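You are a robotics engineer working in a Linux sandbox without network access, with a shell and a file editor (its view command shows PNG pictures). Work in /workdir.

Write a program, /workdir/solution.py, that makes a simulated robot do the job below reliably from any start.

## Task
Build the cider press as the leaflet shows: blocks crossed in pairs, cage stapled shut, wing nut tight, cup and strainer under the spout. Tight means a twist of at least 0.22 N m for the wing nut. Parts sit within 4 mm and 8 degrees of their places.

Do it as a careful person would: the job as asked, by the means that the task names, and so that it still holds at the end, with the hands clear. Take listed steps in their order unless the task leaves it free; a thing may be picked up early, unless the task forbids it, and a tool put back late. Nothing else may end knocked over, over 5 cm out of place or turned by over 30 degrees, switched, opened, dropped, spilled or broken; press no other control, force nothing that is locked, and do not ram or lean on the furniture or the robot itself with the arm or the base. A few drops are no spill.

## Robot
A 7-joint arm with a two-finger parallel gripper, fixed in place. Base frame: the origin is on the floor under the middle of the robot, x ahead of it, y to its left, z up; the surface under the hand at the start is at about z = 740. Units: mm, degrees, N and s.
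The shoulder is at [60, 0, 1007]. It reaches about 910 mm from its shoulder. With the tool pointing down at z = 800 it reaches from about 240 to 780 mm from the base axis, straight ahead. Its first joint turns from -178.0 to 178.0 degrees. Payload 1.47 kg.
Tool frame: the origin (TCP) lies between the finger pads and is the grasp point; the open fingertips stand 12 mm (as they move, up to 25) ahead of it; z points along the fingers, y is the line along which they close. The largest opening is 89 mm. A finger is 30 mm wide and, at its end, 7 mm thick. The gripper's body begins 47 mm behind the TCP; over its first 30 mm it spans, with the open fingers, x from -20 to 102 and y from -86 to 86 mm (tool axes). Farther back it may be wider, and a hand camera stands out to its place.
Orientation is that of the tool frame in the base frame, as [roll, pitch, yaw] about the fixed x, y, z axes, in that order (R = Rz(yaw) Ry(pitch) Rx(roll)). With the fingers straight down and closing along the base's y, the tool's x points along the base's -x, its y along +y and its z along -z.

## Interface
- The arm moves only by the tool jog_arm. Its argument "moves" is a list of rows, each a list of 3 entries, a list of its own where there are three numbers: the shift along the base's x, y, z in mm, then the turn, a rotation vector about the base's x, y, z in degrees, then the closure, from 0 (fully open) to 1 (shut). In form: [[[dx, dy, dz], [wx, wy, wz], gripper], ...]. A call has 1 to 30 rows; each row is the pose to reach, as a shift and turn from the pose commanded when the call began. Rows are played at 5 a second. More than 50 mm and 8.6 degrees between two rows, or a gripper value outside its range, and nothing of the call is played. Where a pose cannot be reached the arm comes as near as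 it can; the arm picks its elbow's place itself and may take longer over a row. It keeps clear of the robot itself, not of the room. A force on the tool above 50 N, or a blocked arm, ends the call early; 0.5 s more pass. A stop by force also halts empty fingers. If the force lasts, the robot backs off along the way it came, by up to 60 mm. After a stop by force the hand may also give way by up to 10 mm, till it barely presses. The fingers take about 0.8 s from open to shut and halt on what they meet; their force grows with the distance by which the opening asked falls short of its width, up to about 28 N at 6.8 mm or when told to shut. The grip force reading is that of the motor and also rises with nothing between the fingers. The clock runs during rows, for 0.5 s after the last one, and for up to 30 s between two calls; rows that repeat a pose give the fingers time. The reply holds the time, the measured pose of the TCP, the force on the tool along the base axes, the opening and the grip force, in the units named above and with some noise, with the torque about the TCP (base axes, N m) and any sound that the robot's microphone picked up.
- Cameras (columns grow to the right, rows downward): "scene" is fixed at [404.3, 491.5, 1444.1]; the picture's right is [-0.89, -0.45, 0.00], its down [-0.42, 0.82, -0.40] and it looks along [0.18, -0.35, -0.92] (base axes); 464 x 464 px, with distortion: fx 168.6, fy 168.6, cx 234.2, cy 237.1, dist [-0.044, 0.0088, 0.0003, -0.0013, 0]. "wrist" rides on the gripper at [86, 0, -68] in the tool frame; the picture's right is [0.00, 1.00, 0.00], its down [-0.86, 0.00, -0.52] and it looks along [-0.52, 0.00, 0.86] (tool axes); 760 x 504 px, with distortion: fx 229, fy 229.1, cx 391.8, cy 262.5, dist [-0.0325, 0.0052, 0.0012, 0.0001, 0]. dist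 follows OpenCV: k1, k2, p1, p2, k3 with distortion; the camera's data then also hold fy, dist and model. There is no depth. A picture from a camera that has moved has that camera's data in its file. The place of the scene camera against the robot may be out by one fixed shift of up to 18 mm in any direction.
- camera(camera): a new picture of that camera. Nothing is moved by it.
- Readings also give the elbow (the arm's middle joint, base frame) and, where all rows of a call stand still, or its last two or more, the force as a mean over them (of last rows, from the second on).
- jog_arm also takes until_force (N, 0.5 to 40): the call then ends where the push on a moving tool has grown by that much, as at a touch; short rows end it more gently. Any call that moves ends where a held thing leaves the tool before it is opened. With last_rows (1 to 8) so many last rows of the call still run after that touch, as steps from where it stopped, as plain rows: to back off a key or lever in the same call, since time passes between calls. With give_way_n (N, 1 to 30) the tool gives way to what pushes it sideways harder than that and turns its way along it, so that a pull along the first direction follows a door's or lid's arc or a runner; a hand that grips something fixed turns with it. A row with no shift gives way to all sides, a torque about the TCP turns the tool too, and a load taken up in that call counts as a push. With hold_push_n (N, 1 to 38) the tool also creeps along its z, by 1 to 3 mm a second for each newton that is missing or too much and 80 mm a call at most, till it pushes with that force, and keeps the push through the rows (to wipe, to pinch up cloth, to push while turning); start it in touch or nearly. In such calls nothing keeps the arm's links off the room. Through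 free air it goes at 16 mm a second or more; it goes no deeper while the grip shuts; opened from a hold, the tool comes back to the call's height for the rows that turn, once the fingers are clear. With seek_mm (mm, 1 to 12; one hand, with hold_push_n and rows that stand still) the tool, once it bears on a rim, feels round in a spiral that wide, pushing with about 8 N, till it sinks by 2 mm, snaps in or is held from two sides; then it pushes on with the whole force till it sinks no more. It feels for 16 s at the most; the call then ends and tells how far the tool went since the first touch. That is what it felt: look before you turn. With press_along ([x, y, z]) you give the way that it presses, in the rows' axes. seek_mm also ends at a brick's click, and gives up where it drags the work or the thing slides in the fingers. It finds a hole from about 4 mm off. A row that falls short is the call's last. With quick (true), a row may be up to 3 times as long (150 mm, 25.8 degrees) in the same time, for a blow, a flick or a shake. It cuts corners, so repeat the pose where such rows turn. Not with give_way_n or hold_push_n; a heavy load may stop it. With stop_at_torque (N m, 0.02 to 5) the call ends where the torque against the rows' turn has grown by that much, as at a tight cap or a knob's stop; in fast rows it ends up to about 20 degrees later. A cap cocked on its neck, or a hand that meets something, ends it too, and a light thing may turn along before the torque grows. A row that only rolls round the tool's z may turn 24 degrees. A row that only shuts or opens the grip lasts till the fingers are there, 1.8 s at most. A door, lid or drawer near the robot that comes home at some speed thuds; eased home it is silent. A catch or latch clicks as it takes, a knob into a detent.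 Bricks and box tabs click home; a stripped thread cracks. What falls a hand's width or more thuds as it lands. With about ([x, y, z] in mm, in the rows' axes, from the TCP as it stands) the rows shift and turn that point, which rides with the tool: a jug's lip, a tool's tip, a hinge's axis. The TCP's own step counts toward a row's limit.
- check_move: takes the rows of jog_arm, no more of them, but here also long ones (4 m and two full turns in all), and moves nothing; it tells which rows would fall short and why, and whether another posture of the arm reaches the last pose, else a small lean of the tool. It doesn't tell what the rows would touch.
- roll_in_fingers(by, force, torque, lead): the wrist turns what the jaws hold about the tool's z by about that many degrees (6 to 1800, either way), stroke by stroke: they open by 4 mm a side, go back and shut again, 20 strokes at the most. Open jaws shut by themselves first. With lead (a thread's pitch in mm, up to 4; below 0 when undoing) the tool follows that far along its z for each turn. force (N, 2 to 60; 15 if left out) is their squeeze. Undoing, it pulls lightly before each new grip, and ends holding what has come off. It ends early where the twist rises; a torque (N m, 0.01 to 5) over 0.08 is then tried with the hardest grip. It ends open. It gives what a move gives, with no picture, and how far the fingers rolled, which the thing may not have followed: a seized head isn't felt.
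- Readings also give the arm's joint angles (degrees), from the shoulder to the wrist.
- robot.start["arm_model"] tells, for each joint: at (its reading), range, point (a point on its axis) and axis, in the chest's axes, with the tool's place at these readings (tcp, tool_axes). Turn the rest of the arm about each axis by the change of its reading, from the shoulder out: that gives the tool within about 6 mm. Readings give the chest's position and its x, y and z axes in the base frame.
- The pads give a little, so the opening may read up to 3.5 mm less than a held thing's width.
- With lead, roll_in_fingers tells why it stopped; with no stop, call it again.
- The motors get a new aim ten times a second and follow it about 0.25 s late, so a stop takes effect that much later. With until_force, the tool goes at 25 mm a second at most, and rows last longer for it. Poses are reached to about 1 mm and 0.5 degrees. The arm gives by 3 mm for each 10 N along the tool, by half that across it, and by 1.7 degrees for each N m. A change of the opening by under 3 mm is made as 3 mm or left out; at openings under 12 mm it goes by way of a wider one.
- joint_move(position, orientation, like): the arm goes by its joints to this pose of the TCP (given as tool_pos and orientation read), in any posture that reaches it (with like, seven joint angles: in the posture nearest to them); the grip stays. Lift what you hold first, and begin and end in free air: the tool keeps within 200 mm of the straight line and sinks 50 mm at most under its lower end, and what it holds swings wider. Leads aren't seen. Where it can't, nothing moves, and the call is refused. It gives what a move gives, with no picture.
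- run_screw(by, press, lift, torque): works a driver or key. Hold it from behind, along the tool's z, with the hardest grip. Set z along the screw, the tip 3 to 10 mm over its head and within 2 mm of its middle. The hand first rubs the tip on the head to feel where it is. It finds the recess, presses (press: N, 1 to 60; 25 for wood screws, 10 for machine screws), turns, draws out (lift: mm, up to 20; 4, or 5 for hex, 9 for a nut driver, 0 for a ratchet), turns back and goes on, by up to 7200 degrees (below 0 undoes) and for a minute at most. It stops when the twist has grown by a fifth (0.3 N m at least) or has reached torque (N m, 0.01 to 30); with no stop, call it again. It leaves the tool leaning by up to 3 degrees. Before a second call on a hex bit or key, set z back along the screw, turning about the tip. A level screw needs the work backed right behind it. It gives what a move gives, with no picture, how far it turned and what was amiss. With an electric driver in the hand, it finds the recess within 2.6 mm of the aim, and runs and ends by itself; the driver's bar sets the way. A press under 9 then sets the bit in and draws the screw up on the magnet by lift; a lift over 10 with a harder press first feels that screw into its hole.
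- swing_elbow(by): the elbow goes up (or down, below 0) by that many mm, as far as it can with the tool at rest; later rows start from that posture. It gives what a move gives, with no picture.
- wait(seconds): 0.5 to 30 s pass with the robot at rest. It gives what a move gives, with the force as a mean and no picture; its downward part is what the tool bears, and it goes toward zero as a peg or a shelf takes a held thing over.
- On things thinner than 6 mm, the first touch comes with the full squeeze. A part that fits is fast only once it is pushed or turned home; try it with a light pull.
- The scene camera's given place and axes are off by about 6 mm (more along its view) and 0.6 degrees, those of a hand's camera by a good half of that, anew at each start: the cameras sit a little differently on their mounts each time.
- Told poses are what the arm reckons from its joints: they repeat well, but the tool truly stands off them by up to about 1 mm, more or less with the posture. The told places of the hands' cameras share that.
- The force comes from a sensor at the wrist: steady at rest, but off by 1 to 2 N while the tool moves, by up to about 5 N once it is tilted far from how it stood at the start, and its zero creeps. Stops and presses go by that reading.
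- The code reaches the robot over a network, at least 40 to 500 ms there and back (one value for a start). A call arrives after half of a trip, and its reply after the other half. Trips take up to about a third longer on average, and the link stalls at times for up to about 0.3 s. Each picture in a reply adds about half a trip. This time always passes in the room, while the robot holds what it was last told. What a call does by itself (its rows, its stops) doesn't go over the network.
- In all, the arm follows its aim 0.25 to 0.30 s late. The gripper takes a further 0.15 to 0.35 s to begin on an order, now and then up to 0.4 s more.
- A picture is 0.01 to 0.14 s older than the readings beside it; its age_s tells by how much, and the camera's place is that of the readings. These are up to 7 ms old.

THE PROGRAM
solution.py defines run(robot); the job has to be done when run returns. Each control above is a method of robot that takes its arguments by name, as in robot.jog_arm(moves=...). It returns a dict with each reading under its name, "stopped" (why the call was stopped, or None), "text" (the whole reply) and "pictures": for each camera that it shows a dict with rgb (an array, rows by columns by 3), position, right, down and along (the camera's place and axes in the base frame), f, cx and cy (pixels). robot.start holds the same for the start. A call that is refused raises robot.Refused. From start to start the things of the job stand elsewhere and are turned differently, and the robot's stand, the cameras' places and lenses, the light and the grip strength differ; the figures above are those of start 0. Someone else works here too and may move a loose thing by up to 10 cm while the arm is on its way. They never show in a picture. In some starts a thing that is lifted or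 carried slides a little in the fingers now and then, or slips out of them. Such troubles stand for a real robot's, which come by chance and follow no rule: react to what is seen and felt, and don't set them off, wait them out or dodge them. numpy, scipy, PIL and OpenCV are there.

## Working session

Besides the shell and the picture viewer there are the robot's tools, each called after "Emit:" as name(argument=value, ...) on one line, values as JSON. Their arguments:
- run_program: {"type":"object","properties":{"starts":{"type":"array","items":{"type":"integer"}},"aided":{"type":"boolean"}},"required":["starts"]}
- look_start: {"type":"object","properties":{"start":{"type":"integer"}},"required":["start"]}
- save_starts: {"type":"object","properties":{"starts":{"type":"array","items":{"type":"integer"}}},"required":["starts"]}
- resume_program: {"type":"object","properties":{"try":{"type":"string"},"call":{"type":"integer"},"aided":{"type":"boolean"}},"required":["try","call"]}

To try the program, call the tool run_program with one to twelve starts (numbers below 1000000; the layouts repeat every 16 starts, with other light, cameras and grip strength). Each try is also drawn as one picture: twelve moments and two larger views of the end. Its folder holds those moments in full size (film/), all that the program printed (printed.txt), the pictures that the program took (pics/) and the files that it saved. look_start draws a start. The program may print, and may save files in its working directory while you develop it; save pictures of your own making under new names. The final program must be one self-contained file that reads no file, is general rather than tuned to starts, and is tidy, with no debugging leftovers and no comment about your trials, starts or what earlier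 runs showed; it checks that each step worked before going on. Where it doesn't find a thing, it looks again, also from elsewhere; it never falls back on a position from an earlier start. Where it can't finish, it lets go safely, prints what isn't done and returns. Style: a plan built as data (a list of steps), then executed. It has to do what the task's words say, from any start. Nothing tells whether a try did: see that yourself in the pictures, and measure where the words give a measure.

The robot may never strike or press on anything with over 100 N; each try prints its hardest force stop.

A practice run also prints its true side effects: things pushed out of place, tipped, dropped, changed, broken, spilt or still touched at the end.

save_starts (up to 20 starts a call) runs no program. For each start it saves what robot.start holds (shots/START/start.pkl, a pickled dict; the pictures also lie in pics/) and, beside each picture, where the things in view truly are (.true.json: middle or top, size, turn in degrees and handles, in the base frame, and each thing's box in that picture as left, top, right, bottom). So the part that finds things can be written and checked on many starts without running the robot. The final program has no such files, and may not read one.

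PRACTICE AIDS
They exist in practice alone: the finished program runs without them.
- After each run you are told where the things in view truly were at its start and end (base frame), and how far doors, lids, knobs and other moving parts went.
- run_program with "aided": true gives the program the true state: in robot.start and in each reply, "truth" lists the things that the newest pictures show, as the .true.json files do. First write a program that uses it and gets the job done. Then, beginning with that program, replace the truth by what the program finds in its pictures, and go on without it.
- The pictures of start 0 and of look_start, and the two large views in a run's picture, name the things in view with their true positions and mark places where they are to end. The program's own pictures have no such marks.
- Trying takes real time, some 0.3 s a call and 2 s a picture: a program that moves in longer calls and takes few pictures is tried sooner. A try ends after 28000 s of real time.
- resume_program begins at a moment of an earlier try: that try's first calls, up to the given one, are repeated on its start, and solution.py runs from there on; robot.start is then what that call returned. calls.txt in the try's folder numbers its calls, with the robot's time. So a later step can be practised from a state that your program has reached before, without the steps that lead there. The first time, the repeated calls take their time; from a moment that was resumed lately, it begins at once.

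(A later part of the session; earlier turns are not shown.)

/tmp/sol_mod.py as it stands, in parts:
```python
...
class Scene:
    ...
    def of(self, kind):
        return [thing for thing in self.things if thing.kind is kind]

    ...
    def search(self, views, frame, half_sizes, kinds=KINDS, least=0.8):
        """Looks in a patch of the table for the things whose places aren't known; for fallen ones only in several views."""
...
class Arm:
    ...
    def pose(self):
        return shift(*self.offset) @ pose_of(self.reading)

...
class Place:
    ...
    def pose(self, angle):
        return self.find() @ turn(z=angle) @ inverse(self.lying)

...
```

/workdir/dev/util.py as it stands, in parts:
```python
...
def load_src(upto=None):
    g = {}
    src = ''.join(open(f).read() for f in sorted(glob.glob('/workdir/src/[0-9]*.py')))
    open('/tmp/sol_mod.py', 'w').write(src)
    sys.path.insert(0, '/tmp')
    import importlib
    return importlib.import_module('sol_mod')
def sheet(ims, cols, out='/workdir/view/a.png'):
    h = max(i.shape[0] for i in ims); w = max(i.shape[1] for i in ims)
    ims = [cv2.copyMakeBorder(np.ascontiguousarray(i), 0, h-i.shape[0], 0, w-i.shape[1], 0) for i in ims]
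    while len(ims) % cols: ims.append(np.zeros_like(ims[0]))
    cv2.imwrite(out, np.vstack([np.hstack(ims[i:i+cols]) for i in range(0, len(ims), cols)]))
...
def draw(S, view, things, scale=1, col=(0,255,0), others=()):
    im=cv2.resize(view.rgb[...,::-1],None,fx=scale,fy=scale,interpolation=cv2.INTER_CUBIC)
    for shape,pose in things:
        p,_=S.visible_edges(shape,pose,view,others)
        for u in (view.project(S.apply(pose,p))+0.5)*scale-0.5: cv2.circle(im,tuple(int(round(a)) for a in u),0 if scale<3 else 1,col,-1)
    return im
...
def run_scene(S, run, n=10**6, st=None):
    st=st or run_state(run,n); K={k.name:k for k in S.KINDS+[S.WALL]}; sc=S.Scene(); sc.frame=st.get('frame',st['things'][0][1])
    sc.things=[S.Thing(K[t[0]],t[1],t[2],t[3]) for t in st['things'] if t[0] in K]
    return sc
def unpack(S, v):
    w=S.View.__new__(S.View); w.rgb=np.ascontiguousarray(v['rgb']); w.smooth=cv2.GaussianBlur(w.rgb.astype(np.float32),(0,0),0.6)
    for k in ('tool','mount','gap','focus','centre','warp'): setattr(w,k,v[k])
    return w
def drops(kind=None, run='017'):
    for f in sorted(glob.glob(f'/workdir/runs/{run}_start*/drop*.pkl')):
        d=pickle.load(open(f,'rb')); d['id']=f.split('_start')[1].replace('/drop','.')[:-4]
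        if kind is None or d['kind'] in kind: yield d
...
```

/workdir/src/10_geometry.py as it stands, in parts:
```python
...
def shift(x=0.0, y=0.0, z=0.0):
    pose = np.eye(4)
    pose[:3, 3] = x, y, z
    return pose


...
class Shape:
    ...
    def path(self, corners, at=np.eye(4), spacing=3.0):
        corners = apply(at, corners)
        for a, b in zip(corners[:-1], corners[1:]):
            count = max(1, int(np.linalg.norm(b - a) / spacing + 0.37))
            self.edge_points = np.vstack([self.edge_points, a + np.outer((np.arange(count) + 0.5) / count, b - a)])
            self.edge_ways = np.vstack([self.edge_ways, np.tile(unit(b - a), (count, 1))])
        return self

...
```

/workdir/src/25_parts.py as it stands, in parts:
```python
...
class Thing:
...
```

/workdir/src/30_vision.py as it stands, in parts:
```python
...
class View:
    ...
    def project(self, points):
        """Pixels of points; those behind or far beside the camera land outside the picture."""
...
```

```bash
cd /workdir && cat dev/log.py dev/util.py dev/t_plan.py dev/par.sh dev/exp_drop.py
```

```text
# ---- development logging (not part of the final program)
import time, pickle, traceback
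np.set_printoptions(precision=1, suppress=True, linewidth=200)
_log = open('log.txt', 'w'); _n = [0]; _T0 = time.time(); _B = [None]
def L(*a): print('[%d]' % _n[0], *a, file=_log, flush=True)
class _Robot:
    def __init__(s, r): s.r, s.start, s.Refused = r, r.start, r.Refused
    def __getattr__(s, name):
        def call(**k):
            try: out = getattr(s.r, name)(**k)
            except s.r.Refused as e:
                _n[0] += 1; L('REFUSED', name, e); raise
            _n[0] += 1
            if name != 'camera':
                extra = {a: b for a, b in k.items() if a not in ('moves', 'position', 'orientation', 'like')}
                snd = [l for l in out['text'].split('\n') if 'sound' in l or 'heard' in l]
                if out['stopped'] or extra or snd or name not in ('jog_arm', 'joint_move') or VERBOSE:
                    L('  ', name, extra or '', np.array(out['tool_pos']), 'F', np.array(out['wrist_force']), 'gap', out['finger_gap'], out['stopped'] or '', *snd)
            return out
        return call
VERBOSE = False
_names = {id(k.shape): k.name for k in KINDS}
def _draw(view, shape, pose, others, tag):
    p, _ = visible_edges(shape, pose, view, others)
    u = view.project(apply(pose, p)); im = cv2.resize(view.rgb[..., ::-1], None, fx=2, fy=2, interpolation=cv2.INTER_CUBIC)
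    for a in (u + 0.5) * 2 - 0.5: cv2.circle(im, (int(round(a[0])), int(round(a[1]))), 1, (0, 255, 0), -1)
    cv2.imwrite('f%03d_%s.jpg' % (_n[0], tag.replace(' ', '_')), im)
_locate = locate
def locate(shape, guess, view, leeway, others, period):
    pose, sup = _locate(shape, guess, view, leeway, others, period)
    d, r = between(guess, pose); nm = _names.get(id(shape))
    L('   locate', nm, d, r, 'sup %.2f' % sup)
    _draw(view, shape, pose, others, str(nm))
    if sup < 0.6 or np.linalg.norm(d) > 4: _keep(view, 'loc', name=nm, guess=guess, pose=pose)
    return pose, sup
_locate_held = locate_held
def locate_held(shape, guess, point, view, others):
    pose, slid = _locate_held(shape, guess, point, view, others)
    nm = _names.get(id(shape)); R = view.tool[:3, :3].T
    L('   held', nm, R @ (apply(pose, point) - apply(guess, point)), R @ between(guess, pose)[1], 'SLID' if slid else '')
    _draw(view, shape, pose, others, 'held_' + str(nm))
    if slid: _keep(view, 'held', name=nm, guess=guess, pose=pose, point=point)
    return pose, slid
def _keep(view, tag, **k):
    v = dict(rgb=view.rgb, tool=view.tool, mount=view.mount, gap=view.gap, focus=view.focus, centre=view.centre, warp=view.warp)
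    pickle.dump(dict(view=v, state=_state(_B[0]), **k), open('k%03d_%s.pkl' % (_n[0], tag), 'wb'))
def _wrap(cls, name, before=None, after=None):
    f = getattr(cls, name)
    def g(self, *a, **k):
        if before: before(self, *a, **k)
        try: out = f(self, *a, **k)
        except Setback as e:
            if not getattr(e, 'told', 0): L('SETBACK in', name, ':', e); e.told = 1
            raise
        if after: after(self, out, *a, **k)
        return out
    setattr(cls, name, g)
def _lean(p): return round(-np.degrees(np.arcsin(p[2, 0])))
def _state(b):
    return dict(things=[(t.kind.name, t.pose, t.sure, t.built) for t in b.scene.things], mount=b.arm.mount, told=b.arm.told_mount, frame=b.scene.frame, offset=b.arm.offset)
def _before_do(b, step):
    _B[0] = b
    L('STEP', step.name, 't=%.0f real=%.0f' % (b.arm.reading['t'], time.time() - _T0)); pickle.dump(_state(b), open('state%03d.pkl' % _n[0], 'wb'))
def _after_put(b, out, tr, exact):
    d, r = between(tr.place.pose(tr.put.angle), b.just_put.pose); L('  placed off', d, r)
_update = Scene.update
def _upd(sc, view, centre):
    old = [(t, t.pose, t.sure) for t in sc.things]; n = len(sc.things)
    _update(sc, view, centre)
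    ch = [(t.kind.name, p[:2, 3], t.pose[:2, 3], s, t.sure) for t, p, s in old if s != t.sure or apart(p, t.pose)[0] > 4] + [('new', t.kind.name, t.pose[:2, 3]) for t in sc.things[n:]]
    if ch: L('   update', *ch); _keep(view, 'upd', centre=centre)
Scene.update = _upd
_wrap(Builder, 'do', _before_do)
_wrap(Builder, 'take', lambda b, th, tr: L(' take', th.kind.name, th.pose[:3, 3], round(yaw_of(th.pose)), 'lean', _lean(tr.take.way[-1]), '->', _lean(tr.put.way[-1]), 'skew', tr.grip.skew, 'w', tr.grip.width, 'cost %.1f' % tr.cost, '' if tr.place.supports else 'RELAY'),
      lambda b, o, th, tr: L('  gap', b.arm.gap, 'of', tr.grip.width))
_wrap(Builder, 'put', None, _after_put)
_wrap(Builder, 'lower', None, lambda b, way, tr: L('  lowered, short by', *between(b.arm.pose, way[-1]), 'offset', b.arm.offset))
for _m in ('install', 'tighten', 'let_go', 'grasp', 'travel', 'find_again', 'recover'): _wrap(Builder, _m)
_wrap(Builder, 'survey', lambda b, *a: L(' survey', *a))
_wrap(Builder, 'wring', None, lambda b, o, idle: L('  wring', o, 'idle %.2f twist %.2f' % (idle, b.arm.twist)))
_wrap(Builder, 'prepare', None, lambda b, o, st: L('press', b.press.pose[:3, 3], '%.2f' % yaw_of(b.press.pose), 'mount', *between(np.eye(4), inverse(b.arm.told_mount) @ b.arm.mount), 'offset', b.arm.offset, 'missing', [k.name for k in KINDS if len(b.scene.of(k)) < k.count]))
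_run = run
def run(robot):
    try: _run(_Robot(robot))
    except Exception: L(traceback.format_exc()); print('crashed')
    if _B[0]: pickle.dump(_state(_B[0]), open('state_end.pkl', 'wb'))
    L('END real=%.0f' % (time.time() - _T0))
import sys, pickle, json, glob, time, os
import numpy as np, cv2
def load_src(upto=None):
    g = {}
    src = ''.join(open(f).read() for f in sorted(glob.glob('/workdir/src/[0-9]*.py')))
    open('/tmp/sol_mod.py', 'w').write(src)
    sys.path.insert(0, '/tmp')
    import importlib
    return importlib.import_module('sol_mod')
def sheet(ims, cols, out='/workdir/view/a.png'):
    h = max(i.shape[0] for i in ims); w = max(i.shape[1] for i in ims)
    ims = [cv2.copyMakeBorder(np.ascontiguousarray(i), 0, h-i.shape[0], 0, w-i.shape[1], 0) for i in ims]
    while len(ims) % cols: ims.append(np.zeros_like(ims[0]))
    cv2.imwrite(out, np.vstack([np.hstack(ims[i:i+cols]) for i in range(0, len(ims), cols)]))
class FakeRobot:
    def __init__(s, start): s.start = start
def truth(s):
    out = {}
    for f in glob.glob('/workdir/shots/%d/pics/000_*.true.json' % s):
        for t in json.load(open(f))['things']: out[(t['name'], tuple(t['centre']))] = t
    return list(out.values())
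def draw(S, view, things, scale=1, col=(0,255,0), others=()):
    im=cv2.resize(view.rgb[...,::-1],None,fx=scale,fy=scale,interpolation=cv2.INTER_CUBIC)
    for shape,pose in things:
        p,_=S.visible_edges(shape,pose,view,others)
        for u in (view.project(S.apply(pose,p))+0.5)*scale-0.5: cv2.circle(im,tuple(int(round(a)) for a in u),0 if scale<3 else 1,col,-1)
    return im
def survey_views(S, s):
    d=pickle.load(open(f'/workdir/runs/008_start{s}/survey.pkl','rb'))
    arm=S.Arm(FakeRobot(d['start'])); views=[arm.view_of(p) for p in d['pics']]
    f=f'/tmp/cal_{s}.pkl'
    if not os.path.exists(f):
        K=S.KINDS['press']
        ch=S.Chart(S.shift(450,0,740),(300,450),views[:1],[])
        pose=next(ch.matches(K.shape,360,np.eye(4)))[0]
        pose,m,sup=S.calibrate(K.shape,pose,views[6:]); pickle.dump((pose,m),open(f,'wb'))
    pose,m=pickle.load(open(f,'rb'))
    for v in views: v.mount=m
    arm.mount=m
    return arm,views,pose
def run_state(run, n=10**6):
    fs=[f for f in sorted(glob.glob(f'/workdir/runs/{run}/state[0-9]*.pkl'))]
    return pickle.load(open([f for f in fs if int(f[-7:-4])<=n and int(f[-7:-4])>0][-1] if n>=int(fs[1][-7:-4]) else fs[1],'rb'))
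def run_view(S, run, n, gap=88.8):
    """the wrist picture of call n of a run"""
    calls=[int(l.split()[0]) for l in open(f'/workdir/runs/{run}/calls.txt') if 'camera' in l]
    refused=[int(l[1:l.index(']')]) for l in open(f'/workdir/runs/{run}/log.txt') if 'REFUSED' in l]
    total=sum(1 for _ in open(f'/workdir/runs/{run}/calls.txt'))
    pics=sorted(glob.glob(f'/workdir/runs/{run}/pics/*_wrist.png'),key=lambda f:int(os.path.basename(f).split('_')[0]))[1:]
    f=pics[calls.index(n-sum(r<n for r in refused))]
    p=json.load(open(f[:-3]+'json')); p['rgb']=cv2.imread(f)[...,::-1]
    st=run_state(run,n)
    return S.View(p,S.told_camera(p)@S.inverse(st['told']),st['mount'],gap)
def run_scene(S, run, n=10**6, st=None):
    st=st or run_state(run,n); K={k.name:k for k in S.KINDS+[S.WALL]}; sc=S.Scene(); sc.frame=st.get('frame',st['things'][0][1])
    sc.things=[S.Thing(K[t[0]],t[1],t[2],t[3]) for t in st['things'] if t[0] in K]
    return sc
def unpack(S, v):
    w=S.View.__new__(S.View); w.rgb=np.ascontiguousarray(v['rgb']); w.smooth=cv2.GaussianBlur(w.rgb.astype(np.float32),(0,0),0.6)
    for k in ('tool','mount','gap','focus','centre','warp'): setattr(w,k,v[k])
    return w
def drops(kind=None, run='017'):
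    for f in sorted(glob.glob(f'/workdir/runs/{run}_start*/drop*.pkl')):
        d=pickle.load(open(f,'rb')); d['id']=f.split('_start')[1].replace('/drop','.')[:-4]
        if kind is None or d['kind'] in kind: yield d
def first_survey(S, run):
    lines=open(f'/workdir/runs/{run}/log.txt').read().split('\n'); num=lambda l:int(l[1:l.index(']')])
    n0=[num(l) for l in lines if ' survey' in l][0]; refused=[num(l) for l in lines if 'REFUSED' in l]
    calls=[int(l.split()[0]) for l in open(f'/workdir/runs/{run}/calls.txt') if 'camera' in l]
    ns=[n for n in range(n0+1,n0+60) if n not in refused and n-sum(r<n for r in refused) in calls][:8]
    return [run_view(S,run,n) for n in ns]
import sys; sys.path.insert(0,'/workdir/dev')
from util import *
from scipy.spatial import ConvexHull
S=load_src(); np.set_printoptions(precision=0,suppress=True,linewidth=160)
K={k.name:k for k in S.KINDS}
def lean(p): return np.degrees(np.arcsin(p[2,0]))*-1
for s in map(int,sys.argv[1:]):
    arm,views,press=survey_views(S,s)
    sc=S.Scene(); sc.things=[S.Thing(K[n],p,built=n in('press','leaflet')) for n,p in pickle.load(open(f'/tmp/scene_{s}.pkl','rb'))]
    for t in sc.things: t.pose[2,3]=740+t.kind.rests[0][2,3]
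    press[2,3]=740
    sc.frame=press; sc.things.append(S.Thing(S.WALL,press,built=True))
    pl=S.Planner(arm.joints,sc,arm.robot.start['pictures']['scene']['position']); out=[]; T=time.time()
    def go(th,places,name):
        for _ in range(3):
            tr=pl.transfer(th,places)
            if not tr:
                out.append(name+':NONE')
                if os.environ.get('DBG'):
                    take,least=pl.takes(th,th.pose,th.kind.grips); put,pleast=pl.puts(th,places[0],th.kind.grips)
                    print(s,name,th.pose[:3,3],S.yaw_of(th.pose),'spots',pl.free_spots(th))
                    print(' '.join('[%d/%d %.0f %.0f|%.0f %.0f]'%(S.yaw_of(g.pose),lean(g.pose),least[g],take(g).cost,pleast[g],put(g).cost) for g in th.kind.grips[:16]))
                return False
            out.append('%s%s:%.0f(%.0f%s)'%(name,'' if tr.place in places else '*',tr.cost,lean(tr.take.way[-1]),',%d'%tr.grip.skew if tr.grip.skew else ''))
            th.pose=tr.place.pose(tr.put.angle); th.way_out=tuple(o+tr.place.drop*S.UP for o in tr.place.offsets()) if tr.place.supports else ()
            if tr.place in places: return True
    for st in S.PLAN:
        if st.action!="install": continue
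        loose=sorted([t for t in sc.of(st.kind) if not t.built],key=lambda t:abs(np.hypot(t.middle[0]-60,t.middle[1])-480))
        if not loose: out.append(st.name+' missing'); continue
        th=loose[0]; nm=st.name.replace('half-moon board ','moon').replace('cage half ','cage').replace(' ','')[:7]
        if st.kind is S.STAPLE:
            r=sc.of(S.REST)[0]
            go(th,[S.Place([r],lambda x=x:r.pose@S.shift(x,0,S.REST_TOP)@S.turn(z=90),180,((0,0,23),),14,S.LYING,58) for x in(24,-24)],'rest')
        pc=S.Place([],lambda:press@st.pose,st.period,st.approach,lying=S.LYING if st.kind is S.STAPLE else np.eye(4),most_lean=15 if st.kind is S.NUT else 90)
        if not go(th,[pc],nm): th.pose=pc.pose(0)
        th.built=True
    print(s,'%.0fs'%(time.time()-T),' '.join(out),flush=True)
#!/bin/bash
export OMP_NUM_THREADS=1 OPENBLAS_NUM_THREADS=1
(python3 $1 0 1 2 3 4 5 > /tmp/o1.txt 2>&1 & sleep 1; python3 $1 7 9 10 12 13 14 > /tmp/o2.txt 2>&1; wait); cat /tmp/o1.txt /tmp/o2.txt

# ---- practice experiment: how do things land?
import pickle, time
def _pack(v): return dict(rgb=v.rgb, tool=v.tool, mount=v.mount, gap=v.gap, focus=v.focus, centre=v.centre, warp=v.warp)
def run(robot):
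    log = open('log.txt', 'w')
    b = Builder(robot); b.prepare(None); sc, arm = b.scene, b.arm
    rng = np.random.default_rng(int(abs(b.press.pose[0, 3]) * 1000))
    order = [t for k, n in ((NUT, 1), (CUP, 1), (STRAINER, 1), (PLATE, 1), (WASHER, 1), (MOON, 2), (BLOCK, 3), (STAPLE, 2), (DISC, 1), (CAGE, 2)) for t in sc.of(k)[:n]]
    for n, thing in enumerate(order):
        try:
            b.find_again(thing)
            grips = [g for g in thing.kind.grips if not g.skew and g.pose[2, 2] < -0.3]
            take, least = b.planner.takes(thing, thing.pose, grips)
            grips = first_few(grips, lambda g: g.cost + least[g], lambda g: take(g).cost, np.inf)
            if not grips: continue
            g = grips[rng.integers(min(3, len(grips)))]
            b.take(thing, Transfer(g, take(g), take(g), None))
        except Setback as e:
            print(n, thing.kind.name, e, file=log, flush=True)
            if isinstance(e, Slip): b.note_fall(); b.withdraw(); arm.open(80)
            else: b.withdraw(); continue
        mode = 'slip'
        if b.load:
            top = arm.aim; h, r = b.heading_of(top[:3, 3]); hp = b.heading_of(b.press.pose[:3, 3])[0]
            way = apply(turn(z=h), (0, np.sign(hp - h), 0)) * (1 if abs(hp - h) > 45 else -1)
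            mode = ('side', 'side', 'still')[rng.integers(3)]
            step = 40 * way if mode == 'side' else 0 * way
            op = float((89.6 - g.release) / 90)
            if mode == 'side': arm.line(moved(top, -2.5 * step))
            arm.least_gap = -np.inf
            rows = [[(step * i).tolist(), [0, 0, 0], op] for i in range(1, 6)]
            arm.reading = robot.jog_arm(moves=rows); arm.rebase(); arm.closure = op
            b.load = None; arm.open(88)
        at = arm.pose[:3, 3].copy(); views = []; truth = {}
        h, r = b.heading_of(at)
        for aside, nearer in ((0, 70), (18, 0), (-18, 140)):
            try: b.travel(b.over(h + aside, np.clip(r - nearer, 340, 540), np.interp(r, (200, 850), (-4, -26))))
            except Setback: continue
            rep = robot.camera(camera='wrist'); views.append(arm.view_of(rep['pictures']['wrist']))
            tr = rep.get('truth') or []
            for t in (tr['things'] if isinstance(tr, dict) else tr): truth[t['name'], tuple(t['centre'])] = t
        sc.things.remove(thing)
        state = dict(things=[(t.kind.name, t.pose, t.sure, t.built) for t in sc.things], mount=arm.mount, told=arm.told_mount, frame=sc.frame, offset=arm.offset)
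        pickle.dump(dict(kind=thing.kind.name, views=[_pack(v) for v in views], truth=list(truth.values()), state=state, at=at, mode=mode), open('drop%02d.pkl' % n, 'wb'))
        key = thing.kind.name.split()[-1]
        c = [t for t in truth.values() if key in t['name'] and t['name'] != 'staple rest' and 'rest' not in t['name']]
        if c:
            t = min(c, key=lambda t: np.linalg.norm(np.array(t['centre'][:2]) - at[:2]))
            print(n, thing.kind.name, mode, 'at', at.round(), t['centre'], 'tilt', t['tilt'], t['foot_top_z'], file=log, flush=True)
            s = max(t['size']) / 2
            sc.things.append(Thing(Kind('x', 1, Shape().drum(s, 0, t['foot_top_z'][1] - TABLE, rims=False, sides=False), 0, 'pale', np.zeros((0, 3))), shift(*t['centre'][:2], TABLE), built=True))
        else: print(n, thing.kind.name, mode, 'not in truth', file=log, flush=True)
        thing.kind.count -= 1
```

```bash
cd /workdir && cat dev/v_drops.py; cat dev/t_stance.py; ls runs | tail -30; python3 - <<'E'
import sys; sys.path.insert(0,'dev')
from util import *
d=next(drops())
print(d.keys(), d['id'], d['kind'], d['at']); print(d['truth'][0])
E
```

```text
import sys; sys.path.insert(0,'/workdir/dev')
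from util import *
S=load_src(); ims=[]
for d in drops(sys.argv[1].split(',')):
    if not d['views']: continue
    v=unpack(S,d['views'][0]); u=v.project(np.array([[*d['at'][:2],760]]))[0].astype(int)
    R=int(sys.argv[2]); im=cv2.copyMakeBorder(v.rgb[...,::-1],R,R,R,R,0); u=np.clip(u,0,(759,503))
    c=cv2.resize(im[u[1]:u[1]+2*R,u[0]:u[0]+2*R],(300,300),interpolation=cv2.INTER_CUBIC); cv2.putText(c,d['id']+' '+d['kind'][:5]+' '+d['mode'],(3,14),0,0.5,(0,0,255),2); ims.append(c)
sheet(ims,6)
import sys; sys.path.insert(0,'/workdir/dev')
from util import *
t=time.time(); S=load_src(); print('import',time.time()-t)
el=lambda p:-np.degrees(np.arcsin(p[2,2]))
for k in S.KINDS:
    for i,st in enumerate(k.stances[1:]):
        o=[]
        for g in st.grips:
            a,b=st.pose@g.pose,st.then.pose@g.pose
            lo=lambda p,gap:min(S.apply(p,x)[:,2].min() for x in S.hand_skin(gap))
            if lo(a,g.opening)>1: o.append('%d/%d'%(el(a),lo(a,g.opening))+('>%d/%d'%(el(b),lo(b,g.release)) if lo(b,g.release)>1 else ''))
        print(k.name,st.pose[2,:3].round(1),len(st.grips),*o)
014_start15
014_start2
014_start3
014_start4
014_start5
014_start6
014_start7
014_start8
014_start9
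015_start0
016_start10
016_start12
016_start13
016_start14
016_start17
016_start18
016_start19
016_start21
016_start22
016_start23
016_start24
016_start25
017_start0
017_start1
017_start11
017_start2
017_start3
017_start5
017_start7
017_start9
dict_keys(['kind', 'views', 'truth', 'state', 'at', 'mode', 'id']) 0.00 wing nut [ 276.87444537 -276.56193921 1083.10197997]
{'name': 'drain disc', 'centre': [372.0, 309.0, 752.0], 'size': [136.0, 136.0, 24.0], 'yaw': -131.0, 'tilt': 0, 'foot_top_z': [740.0, 764.0]}
```

```bash
cd /workdir && cat > dev/t_fall.py <<'E'
import sys; sys.path.insert(0,'/workdir/dev')
from util import *
S=load_src(); np.set_printoptions(precision=0,suppress=True,linewidth=160)
K={k.name:k for k in S.KINDS+[S.WALL]}; ims=[]; COUNT={k.name:k.count for k in S.KINDS}
for d in drops(sys.argv[1].split(',')):
    if len(d['views'])<2: continue
    kind=K[d['kind']]; sc=run_scene(S,None,st=d['state']); views=[unpack(S,v) for v in d['views']]
    key=d['kind'].split()[-1]
    c=[t for t in d['truth'] if key in t['name'] and 'rest' not in t['name']]
    known=[t.middle for t in sc.of(kind)]
    c=[t for t in c if all(np.linalg.norm(np.array(t['centre'][:2])-m[:2])>15 for m in known)]
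    th=S.Thing(kind,S.shift(*d['at'][:2],740),sure=False,fallen=True); sc.things.append(th)
    kind.count=len(sc.of(kind)); t0=time.time()
    sc.search(views,S.shift(*d['at'][:2],740),(300,300),[kind])
    msg='%-6s %-16s %.0fs '%(d['id'],kind.name,time.time()-t0)
    if th.sure:
        t=min(c,key=lambda t:np.linalg.norm(np.array(t['centre'])-th.middle),default=None)
        st=th.stance; tilt=np.degrees(np.arccos(np.clip(st.pose[2,:3]@th.pose[2,:3],-1,1)))
        msg+='stance %d tilt %.0f at %s'%(kind.stances.index(st),tilt,th.middle)
        if t: msg+=' | true %s tilt %s off %.0f'%(np.array(t['centre']),t['tilt'],np.linalg.norm(np.array(t['centre'])-th.middle))
    else: msg+='NOT FOUND | true %s'%[(np.array(t['centre']),t['tilt']) for t in c]+' at %s'%d['at'][:2]
    print(msg,flush=True)
    v=views[0]; p=th.middle if th.sure else (np.array(min(c,key=lambda t:np.linalg.norm(np.array(t['centre'][:2])-d['at'][:2]))['centre']) if c else np.array([*d['at'][:2],760]))
    u=v.project(p[None])[0].astype(int); R=int(max(35,kind.shape.radius*0.9))
    im=cv2.copyMakeBorder(draw(S,v,[th.body] if th.sure else [],3),3*R,3*R,3*R,3*R,0); u=np.clip(u,0,(759,503))*3
    cc=cv2.resize(im[u[1]:u[1]+6*R,u[0]:u[0]+6*R],(240,240),interpolation=cv2.INTER_AREA); cv2.putText(cc,d['id']+' '+d['kind'][:5],(3,14),0,0.5,(0,0,255),2); ims.append(cc)
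sheet(ims,7,sys.argv[2])
E
export OMP_NUM_THREADS=1 OPENBLAS_NUM_THREADS=1
(timeout 560 python3 dev/t_fall.py "wing nut,cup,cage half" view/a.png > /tmp/o1.txt 2>&1 & sleep 1; timeout 560 python3 dev/t_fall.py "block,staple,washer" view/b.png > /tmp/o2.txt 2>&1; wait); cat /tmp/o1.txt /tmp/o2.txt
```

```text
0.00   wing nut         1s stance 0 tilt 0 at [ 277. -279.  758.]
0.01   cup              3s NOT FOUND | true [(array([187.,   6., 751.]), 135)] at [ 324. -241.]
0.13   cage half        4s stance 1 tilt 3 at [ 574. -549.  777.] | true [ 577. -549.  778.] tilt 90 off 3
0.14   cage half        7s stance 1 tilt 0 at [726.  76. 778.] | true [728.  77. 778.] tilt 90 off 3
1.00   wing nut         1s NOT FOUND | true [] at [ 267. -532.]
1.01   cup              2s NOT FOUND | true [] at [ 225. -241.]
1.13   cage half        4s stance 3 tilt 0 at [815. -50. 787.]
1.14   cage half        6s stance 1 tilt 13 at [ 323. -281.  778.]
11.00  wing nut         1s NOT FOUND | true [] at [ 494. -398.]
11.01  cup              3s stance 1 tilt 0 at [ 495. -450.  761.] | true [ 478. -447.  776.] tilt 90 off 23
11.14  cage half        4s NOT FOUND | true [(array([336., 413., 753.]), 0), (array([663., 153., 753.]), 0), (array([547., 181., 787.]), 0), (array([ 819., -231.,  781.]), 93)] at [651.  20.]
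2.00   wing nut         1s stance 1 tilt 19 at [ 433. -383.  754.]
2.01   cup              4s NOT FOUND | true [(array([213., 173.,  21.]), 90)] at [325. -59.]
2.13   cage half        8s stance 1 tilt 9 at [654. 297. 776.]
2.14   cage half        6s stance 1 tilt 7 at [ 616. -104.  779.]
3.00   wing nut         1s stance 0 tilt 0 at [ 227. -342.  757.]
3.01   cup              5s stance 1 tilt 19 at [ 399. -167.  766.] | true [ 400. -165.  767.] tilt 108 off 2
3.13   cage half        8s stance 1 tilt 0 at [657. -34. 778.] | true [661. -34. 778.] tilt 90 off 4
3.14   cage half        8s stance 3 tilt 4 at [ 405. -392.  791.] | true [ 406. -392.  791.] tilt 176 off 1
5.00   wing nut         1s NOT FOUND | true [] at [ 306. -680.]
5.13   cage half        10s stance 1 tilt 11 at [589.  82. 777.] | true [586.  84. 778.] tilt 90 off 4
5.14   cage half        6s NOT FOUND | true [(array([347., 158., 753.]), 0), (array([541., 365., 753.]), 0), (array([586.,  84., 778.]), 90), (array([815., 111., 778.]), 90)] at [ 561. -202.]
7.00   wing nut         1s stance 0 tilt 0 at [ 458. -408.  758.]
7.01   cup              3s NOT FOUND | true [(array([-577., -939.,   27.]), 180)] at [ 237. -159.]
7.13   cage half        10s stance 1 tilt 11 at [632.  83. 778.] | true [632.  83. 778.] tilt 90 off 1
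7.14   cage half        4s stance 3 tilt 0 at [ 438. -314.  787.] | true [ 437. -314.  787.] tilt 180 off 1
9.00   wing nut         1s stance 0 tilt 1 at [ 362. -187.  757.]
9.01   cup              4s NOT FOUND | true [(array([ 19385.,  -2172., -59989.]), 91)] at [ 575. -162.]
9.13   cage half        4s stance 1 tilt 0 at [804.  21. 778.] | true [802.  20. 778.] tilt 90 off 2
9.14   cage half        5s stance 0 tilt 2 at [ 498. -463.  790.] | true [ 497. -462.  790.] tilt 2 off 2
0.04   washer           1s stance 0 tilt 0 at [ 302. -382.  751.] | true [ 303. -382.  750.] tilt 0 off 1
0.07   block            2s stance 2 tilt 0 at [530. 246. 751.] | true [532. 246. 751.] tilt 90 off 2
0.08   block            1s stance 0 tilt 0 at [493. 446. 750.] | true [494. 447. 750.] tilt 0 off 1
0.09   block            1s stance 0 tilt 0 at [246. 504. 750.] | true [247. 503. 750.] tilt 0 off 1
0.10   staple           1s stance 0 tilt 0 at [ 376. -437.  746.] | true [ 378. -437.  746.] tilt 90 off 2
0.11   staple           0s stance 0 tilt 0 at [654.  -8. 746.] | true [655.  -8. 746.] tilt 90 off 1
1.04   washer           0s NOT FOUND | true [] at [ 373. -507.]
1.07   block            1s stance 2 tilt 2 at [262. 330. 755.]
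1.08   block            2s stance 0 tilt 0 at [271. 404. 750.]
1.09   block            2s stance 0 tilt 0 at [590. 250. 750.]
1.10   staple           0s stance 0 tilt 0 at [ 434. -342.  746.]
1.11   staple           1s stance 0 tilt 0 at [ 325. -424.  746.]
11.04  washer           0s stance 0 tilt 0 at [ 430. -513.  742.] | true [ 429. -511.  742.] tilt 0 off 2
11.07  block            2s stance 0 tilt 0 at [330. 505. 750.] | true [327. 506. 750.] tilt 0 off 3
11.08  block            2s stance 0 tilt 0 at [484. 301. 750.] | true [482. 302. 750.] tilt 0 off 2
11.09  block            1s stance 0 tilt 0 at [484. 302. 750.] | true [482. 302. 750.] tilt 0 off 2
11.10  staple           0s NOT FOUND | true [(array([ 247., -354.,  758.]), 90)] at [ 397. -261.]
2.04   washer           1s stance 0 tilt 0 at [ 358. -471.  742.] | true [ 356. -472.  742.] tilt 0 off 2
2.07   block            2s stance 2 tilt 8 at [489. 243. 755.] | true [-27. 311.  11.] tilt 90 off 908
2.08   block            2s stance 0 tilt 0 at [366. 367. 750.] | true [365. 367. 750.] tilt 180 off 1
2.09   block            1s stance 0 tilt 0 at [366. 367. 750.]
2.10   staple           0s stance 0 tilt 0 at [644.  59. 746.]
3.04   washer           1s stance 0 tilt 0 at [ 287. -380.  743.] | true [ 288. -380.  742.] tilt 180 off 1
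3.08   block            2s stance 0 tilt 0 at [346. 498. 750.] | true [298. 303. 758.] tilt 75 off 201
3.09   block            1s stance 2 tilt 0 at [250. 534. 751.] | true [250. 535. 751.] tilt 90 off 1
3.10   staple           1s stance 0 tilt 0 at [ 420. -492.  746.] | true [ 255. -519.  746.] tilt 90 off 167
3.11   staple           1s stance 0 tilt 0 at [ 380. -450.  746.] | true [ 381. -449.  746.] tilt 90 off 1
5.04   washer           0s stance 0 tilt 0 at [ 339. -544.  742.] | true [ 337. -542.  746.] tilt 11 off 5
5.07   block            2s stance 0 tilt 0 at [509. 268. 750.] | true [507. 270. 750.] tilt 0 off 3
5.08   block            2s stance 0 tilt 0 at [510. 269. 750.] | true [507. 270. 750.] tilt 0 off 3
5.09   block            1s stance 0 tilt 0 at [509. 269. 750.] | true [507. 270. 750.] tilt 0 off 3
5.10   staple           1s stance 0 tilt 0 at [ 491. -675.  746.] | true [ 344. -454.  746.] tilt 90 off 265
7.04   washer           0s stance 0 tilt 0 at [ 210. -385.  742.] | true [ 209. -384.  742.] tilt 180 off 1
7.07   block            2s stance 0 tilt 0 at [342. 336. 750.]
7.08   block            1s stance 2 tilt 0 at [443. 314. 751.] | true [443. 315. 751.] tilt 90 off 1
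7.09   block            1s stance 2 tilt 0 at [341. 337. 751.] | true [341. 337. 750.] tilt 180 off 1
7.10   staple           0s stance 0 tilt 0 at [586.  -3. 746.] | true [586.  -2. 746.] tilt 90 off 1
7.11   staple           1s stance 0 tilt 0 at [ 323. -430.  746.] | true [ 322. -430.  746.] tilt 90 off 1
9.04   washer           1s stance 0 tilt 0 at [ 558. -350.  742.] | true [ 557. -349.  742.] tilt 0 off 1
9.08   block            2s stance 0 tilt 0 at [474. 307. 750.] | true [472. 307. 750.] tilt 0 off 2
9.10   staple           1s stance 0 tilt 0 at [ 352. -395.  746.] | true [ 351. -393.  746.] tilt 90 off 2
9.11   staple           1s stance 0 tilt 0 at [ 532. -361.  746.] | true [ 530. -359.  747.] tilt 93 off 2
```

View /workdir/view/a.png

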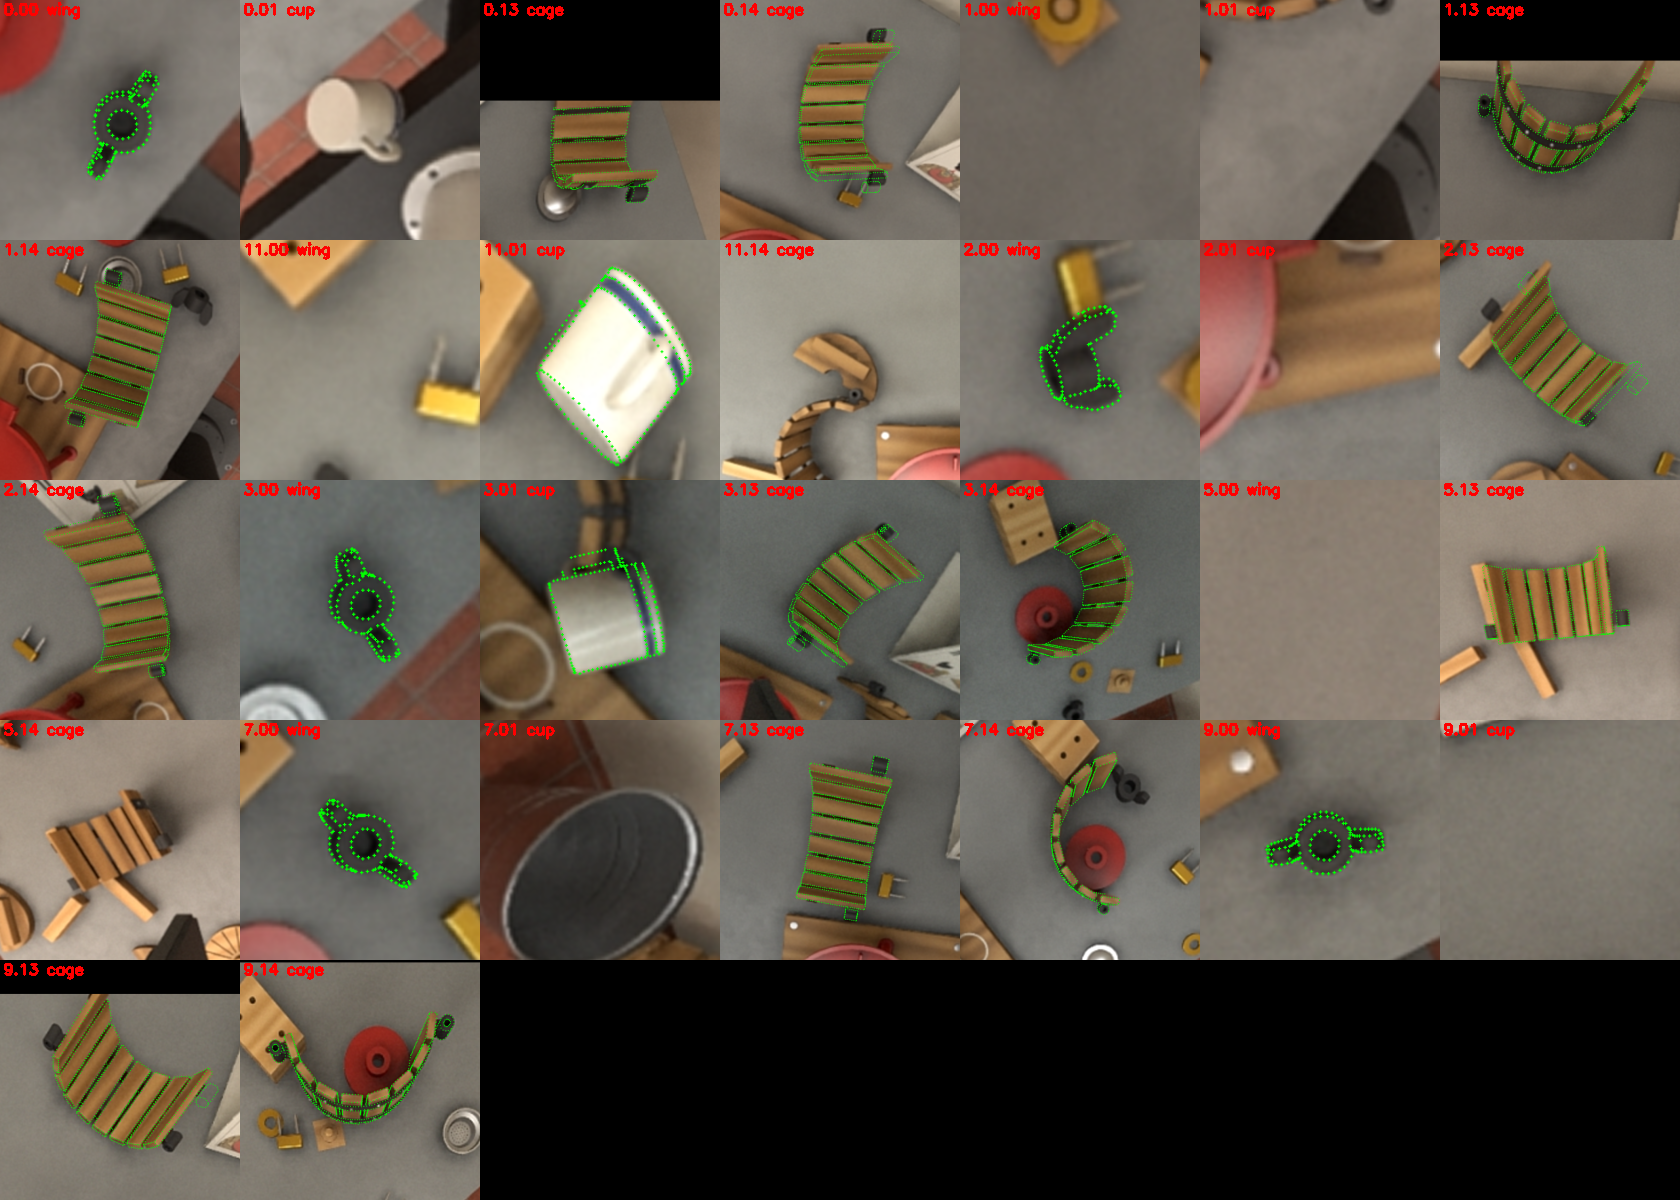

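View /workdir/view/b.png

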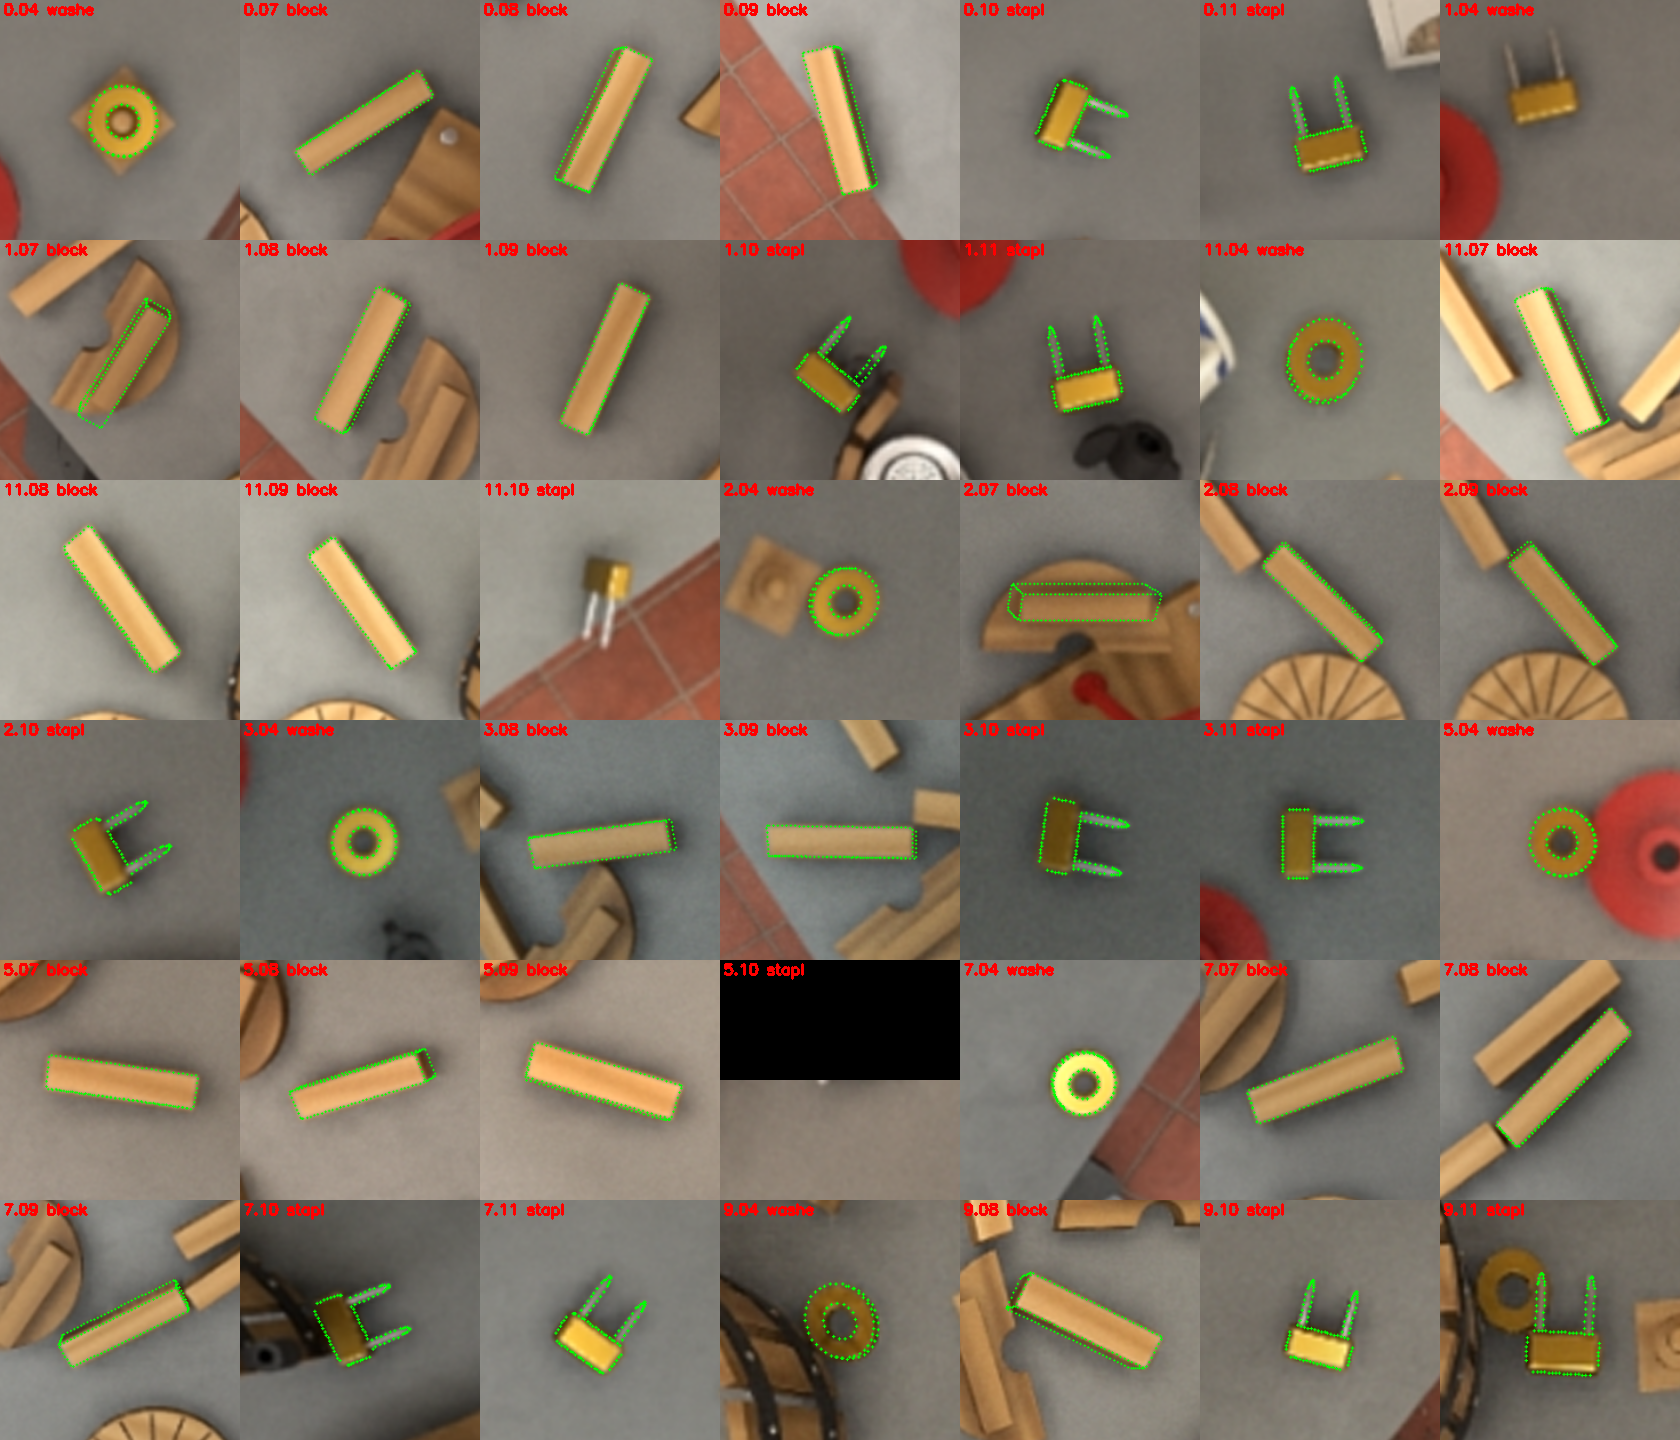

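```bash
cd /workdir && cat > dev/v_nut.py <<'E'
import sys; sys.path.insert(0,'/workdir/dev')
from util import *
S=load_src(); ims=[]
for d in drops(['wing nut']):
    if d['id'] in ('1.00','11.00','5.00','2.00'):
        v=unpack(S,d['views'][0]); ims.append(v.rgb[...,::-1])
sheet(ims,2)
E
python3 dev/v_nut.py
```

```text
(no output)
```

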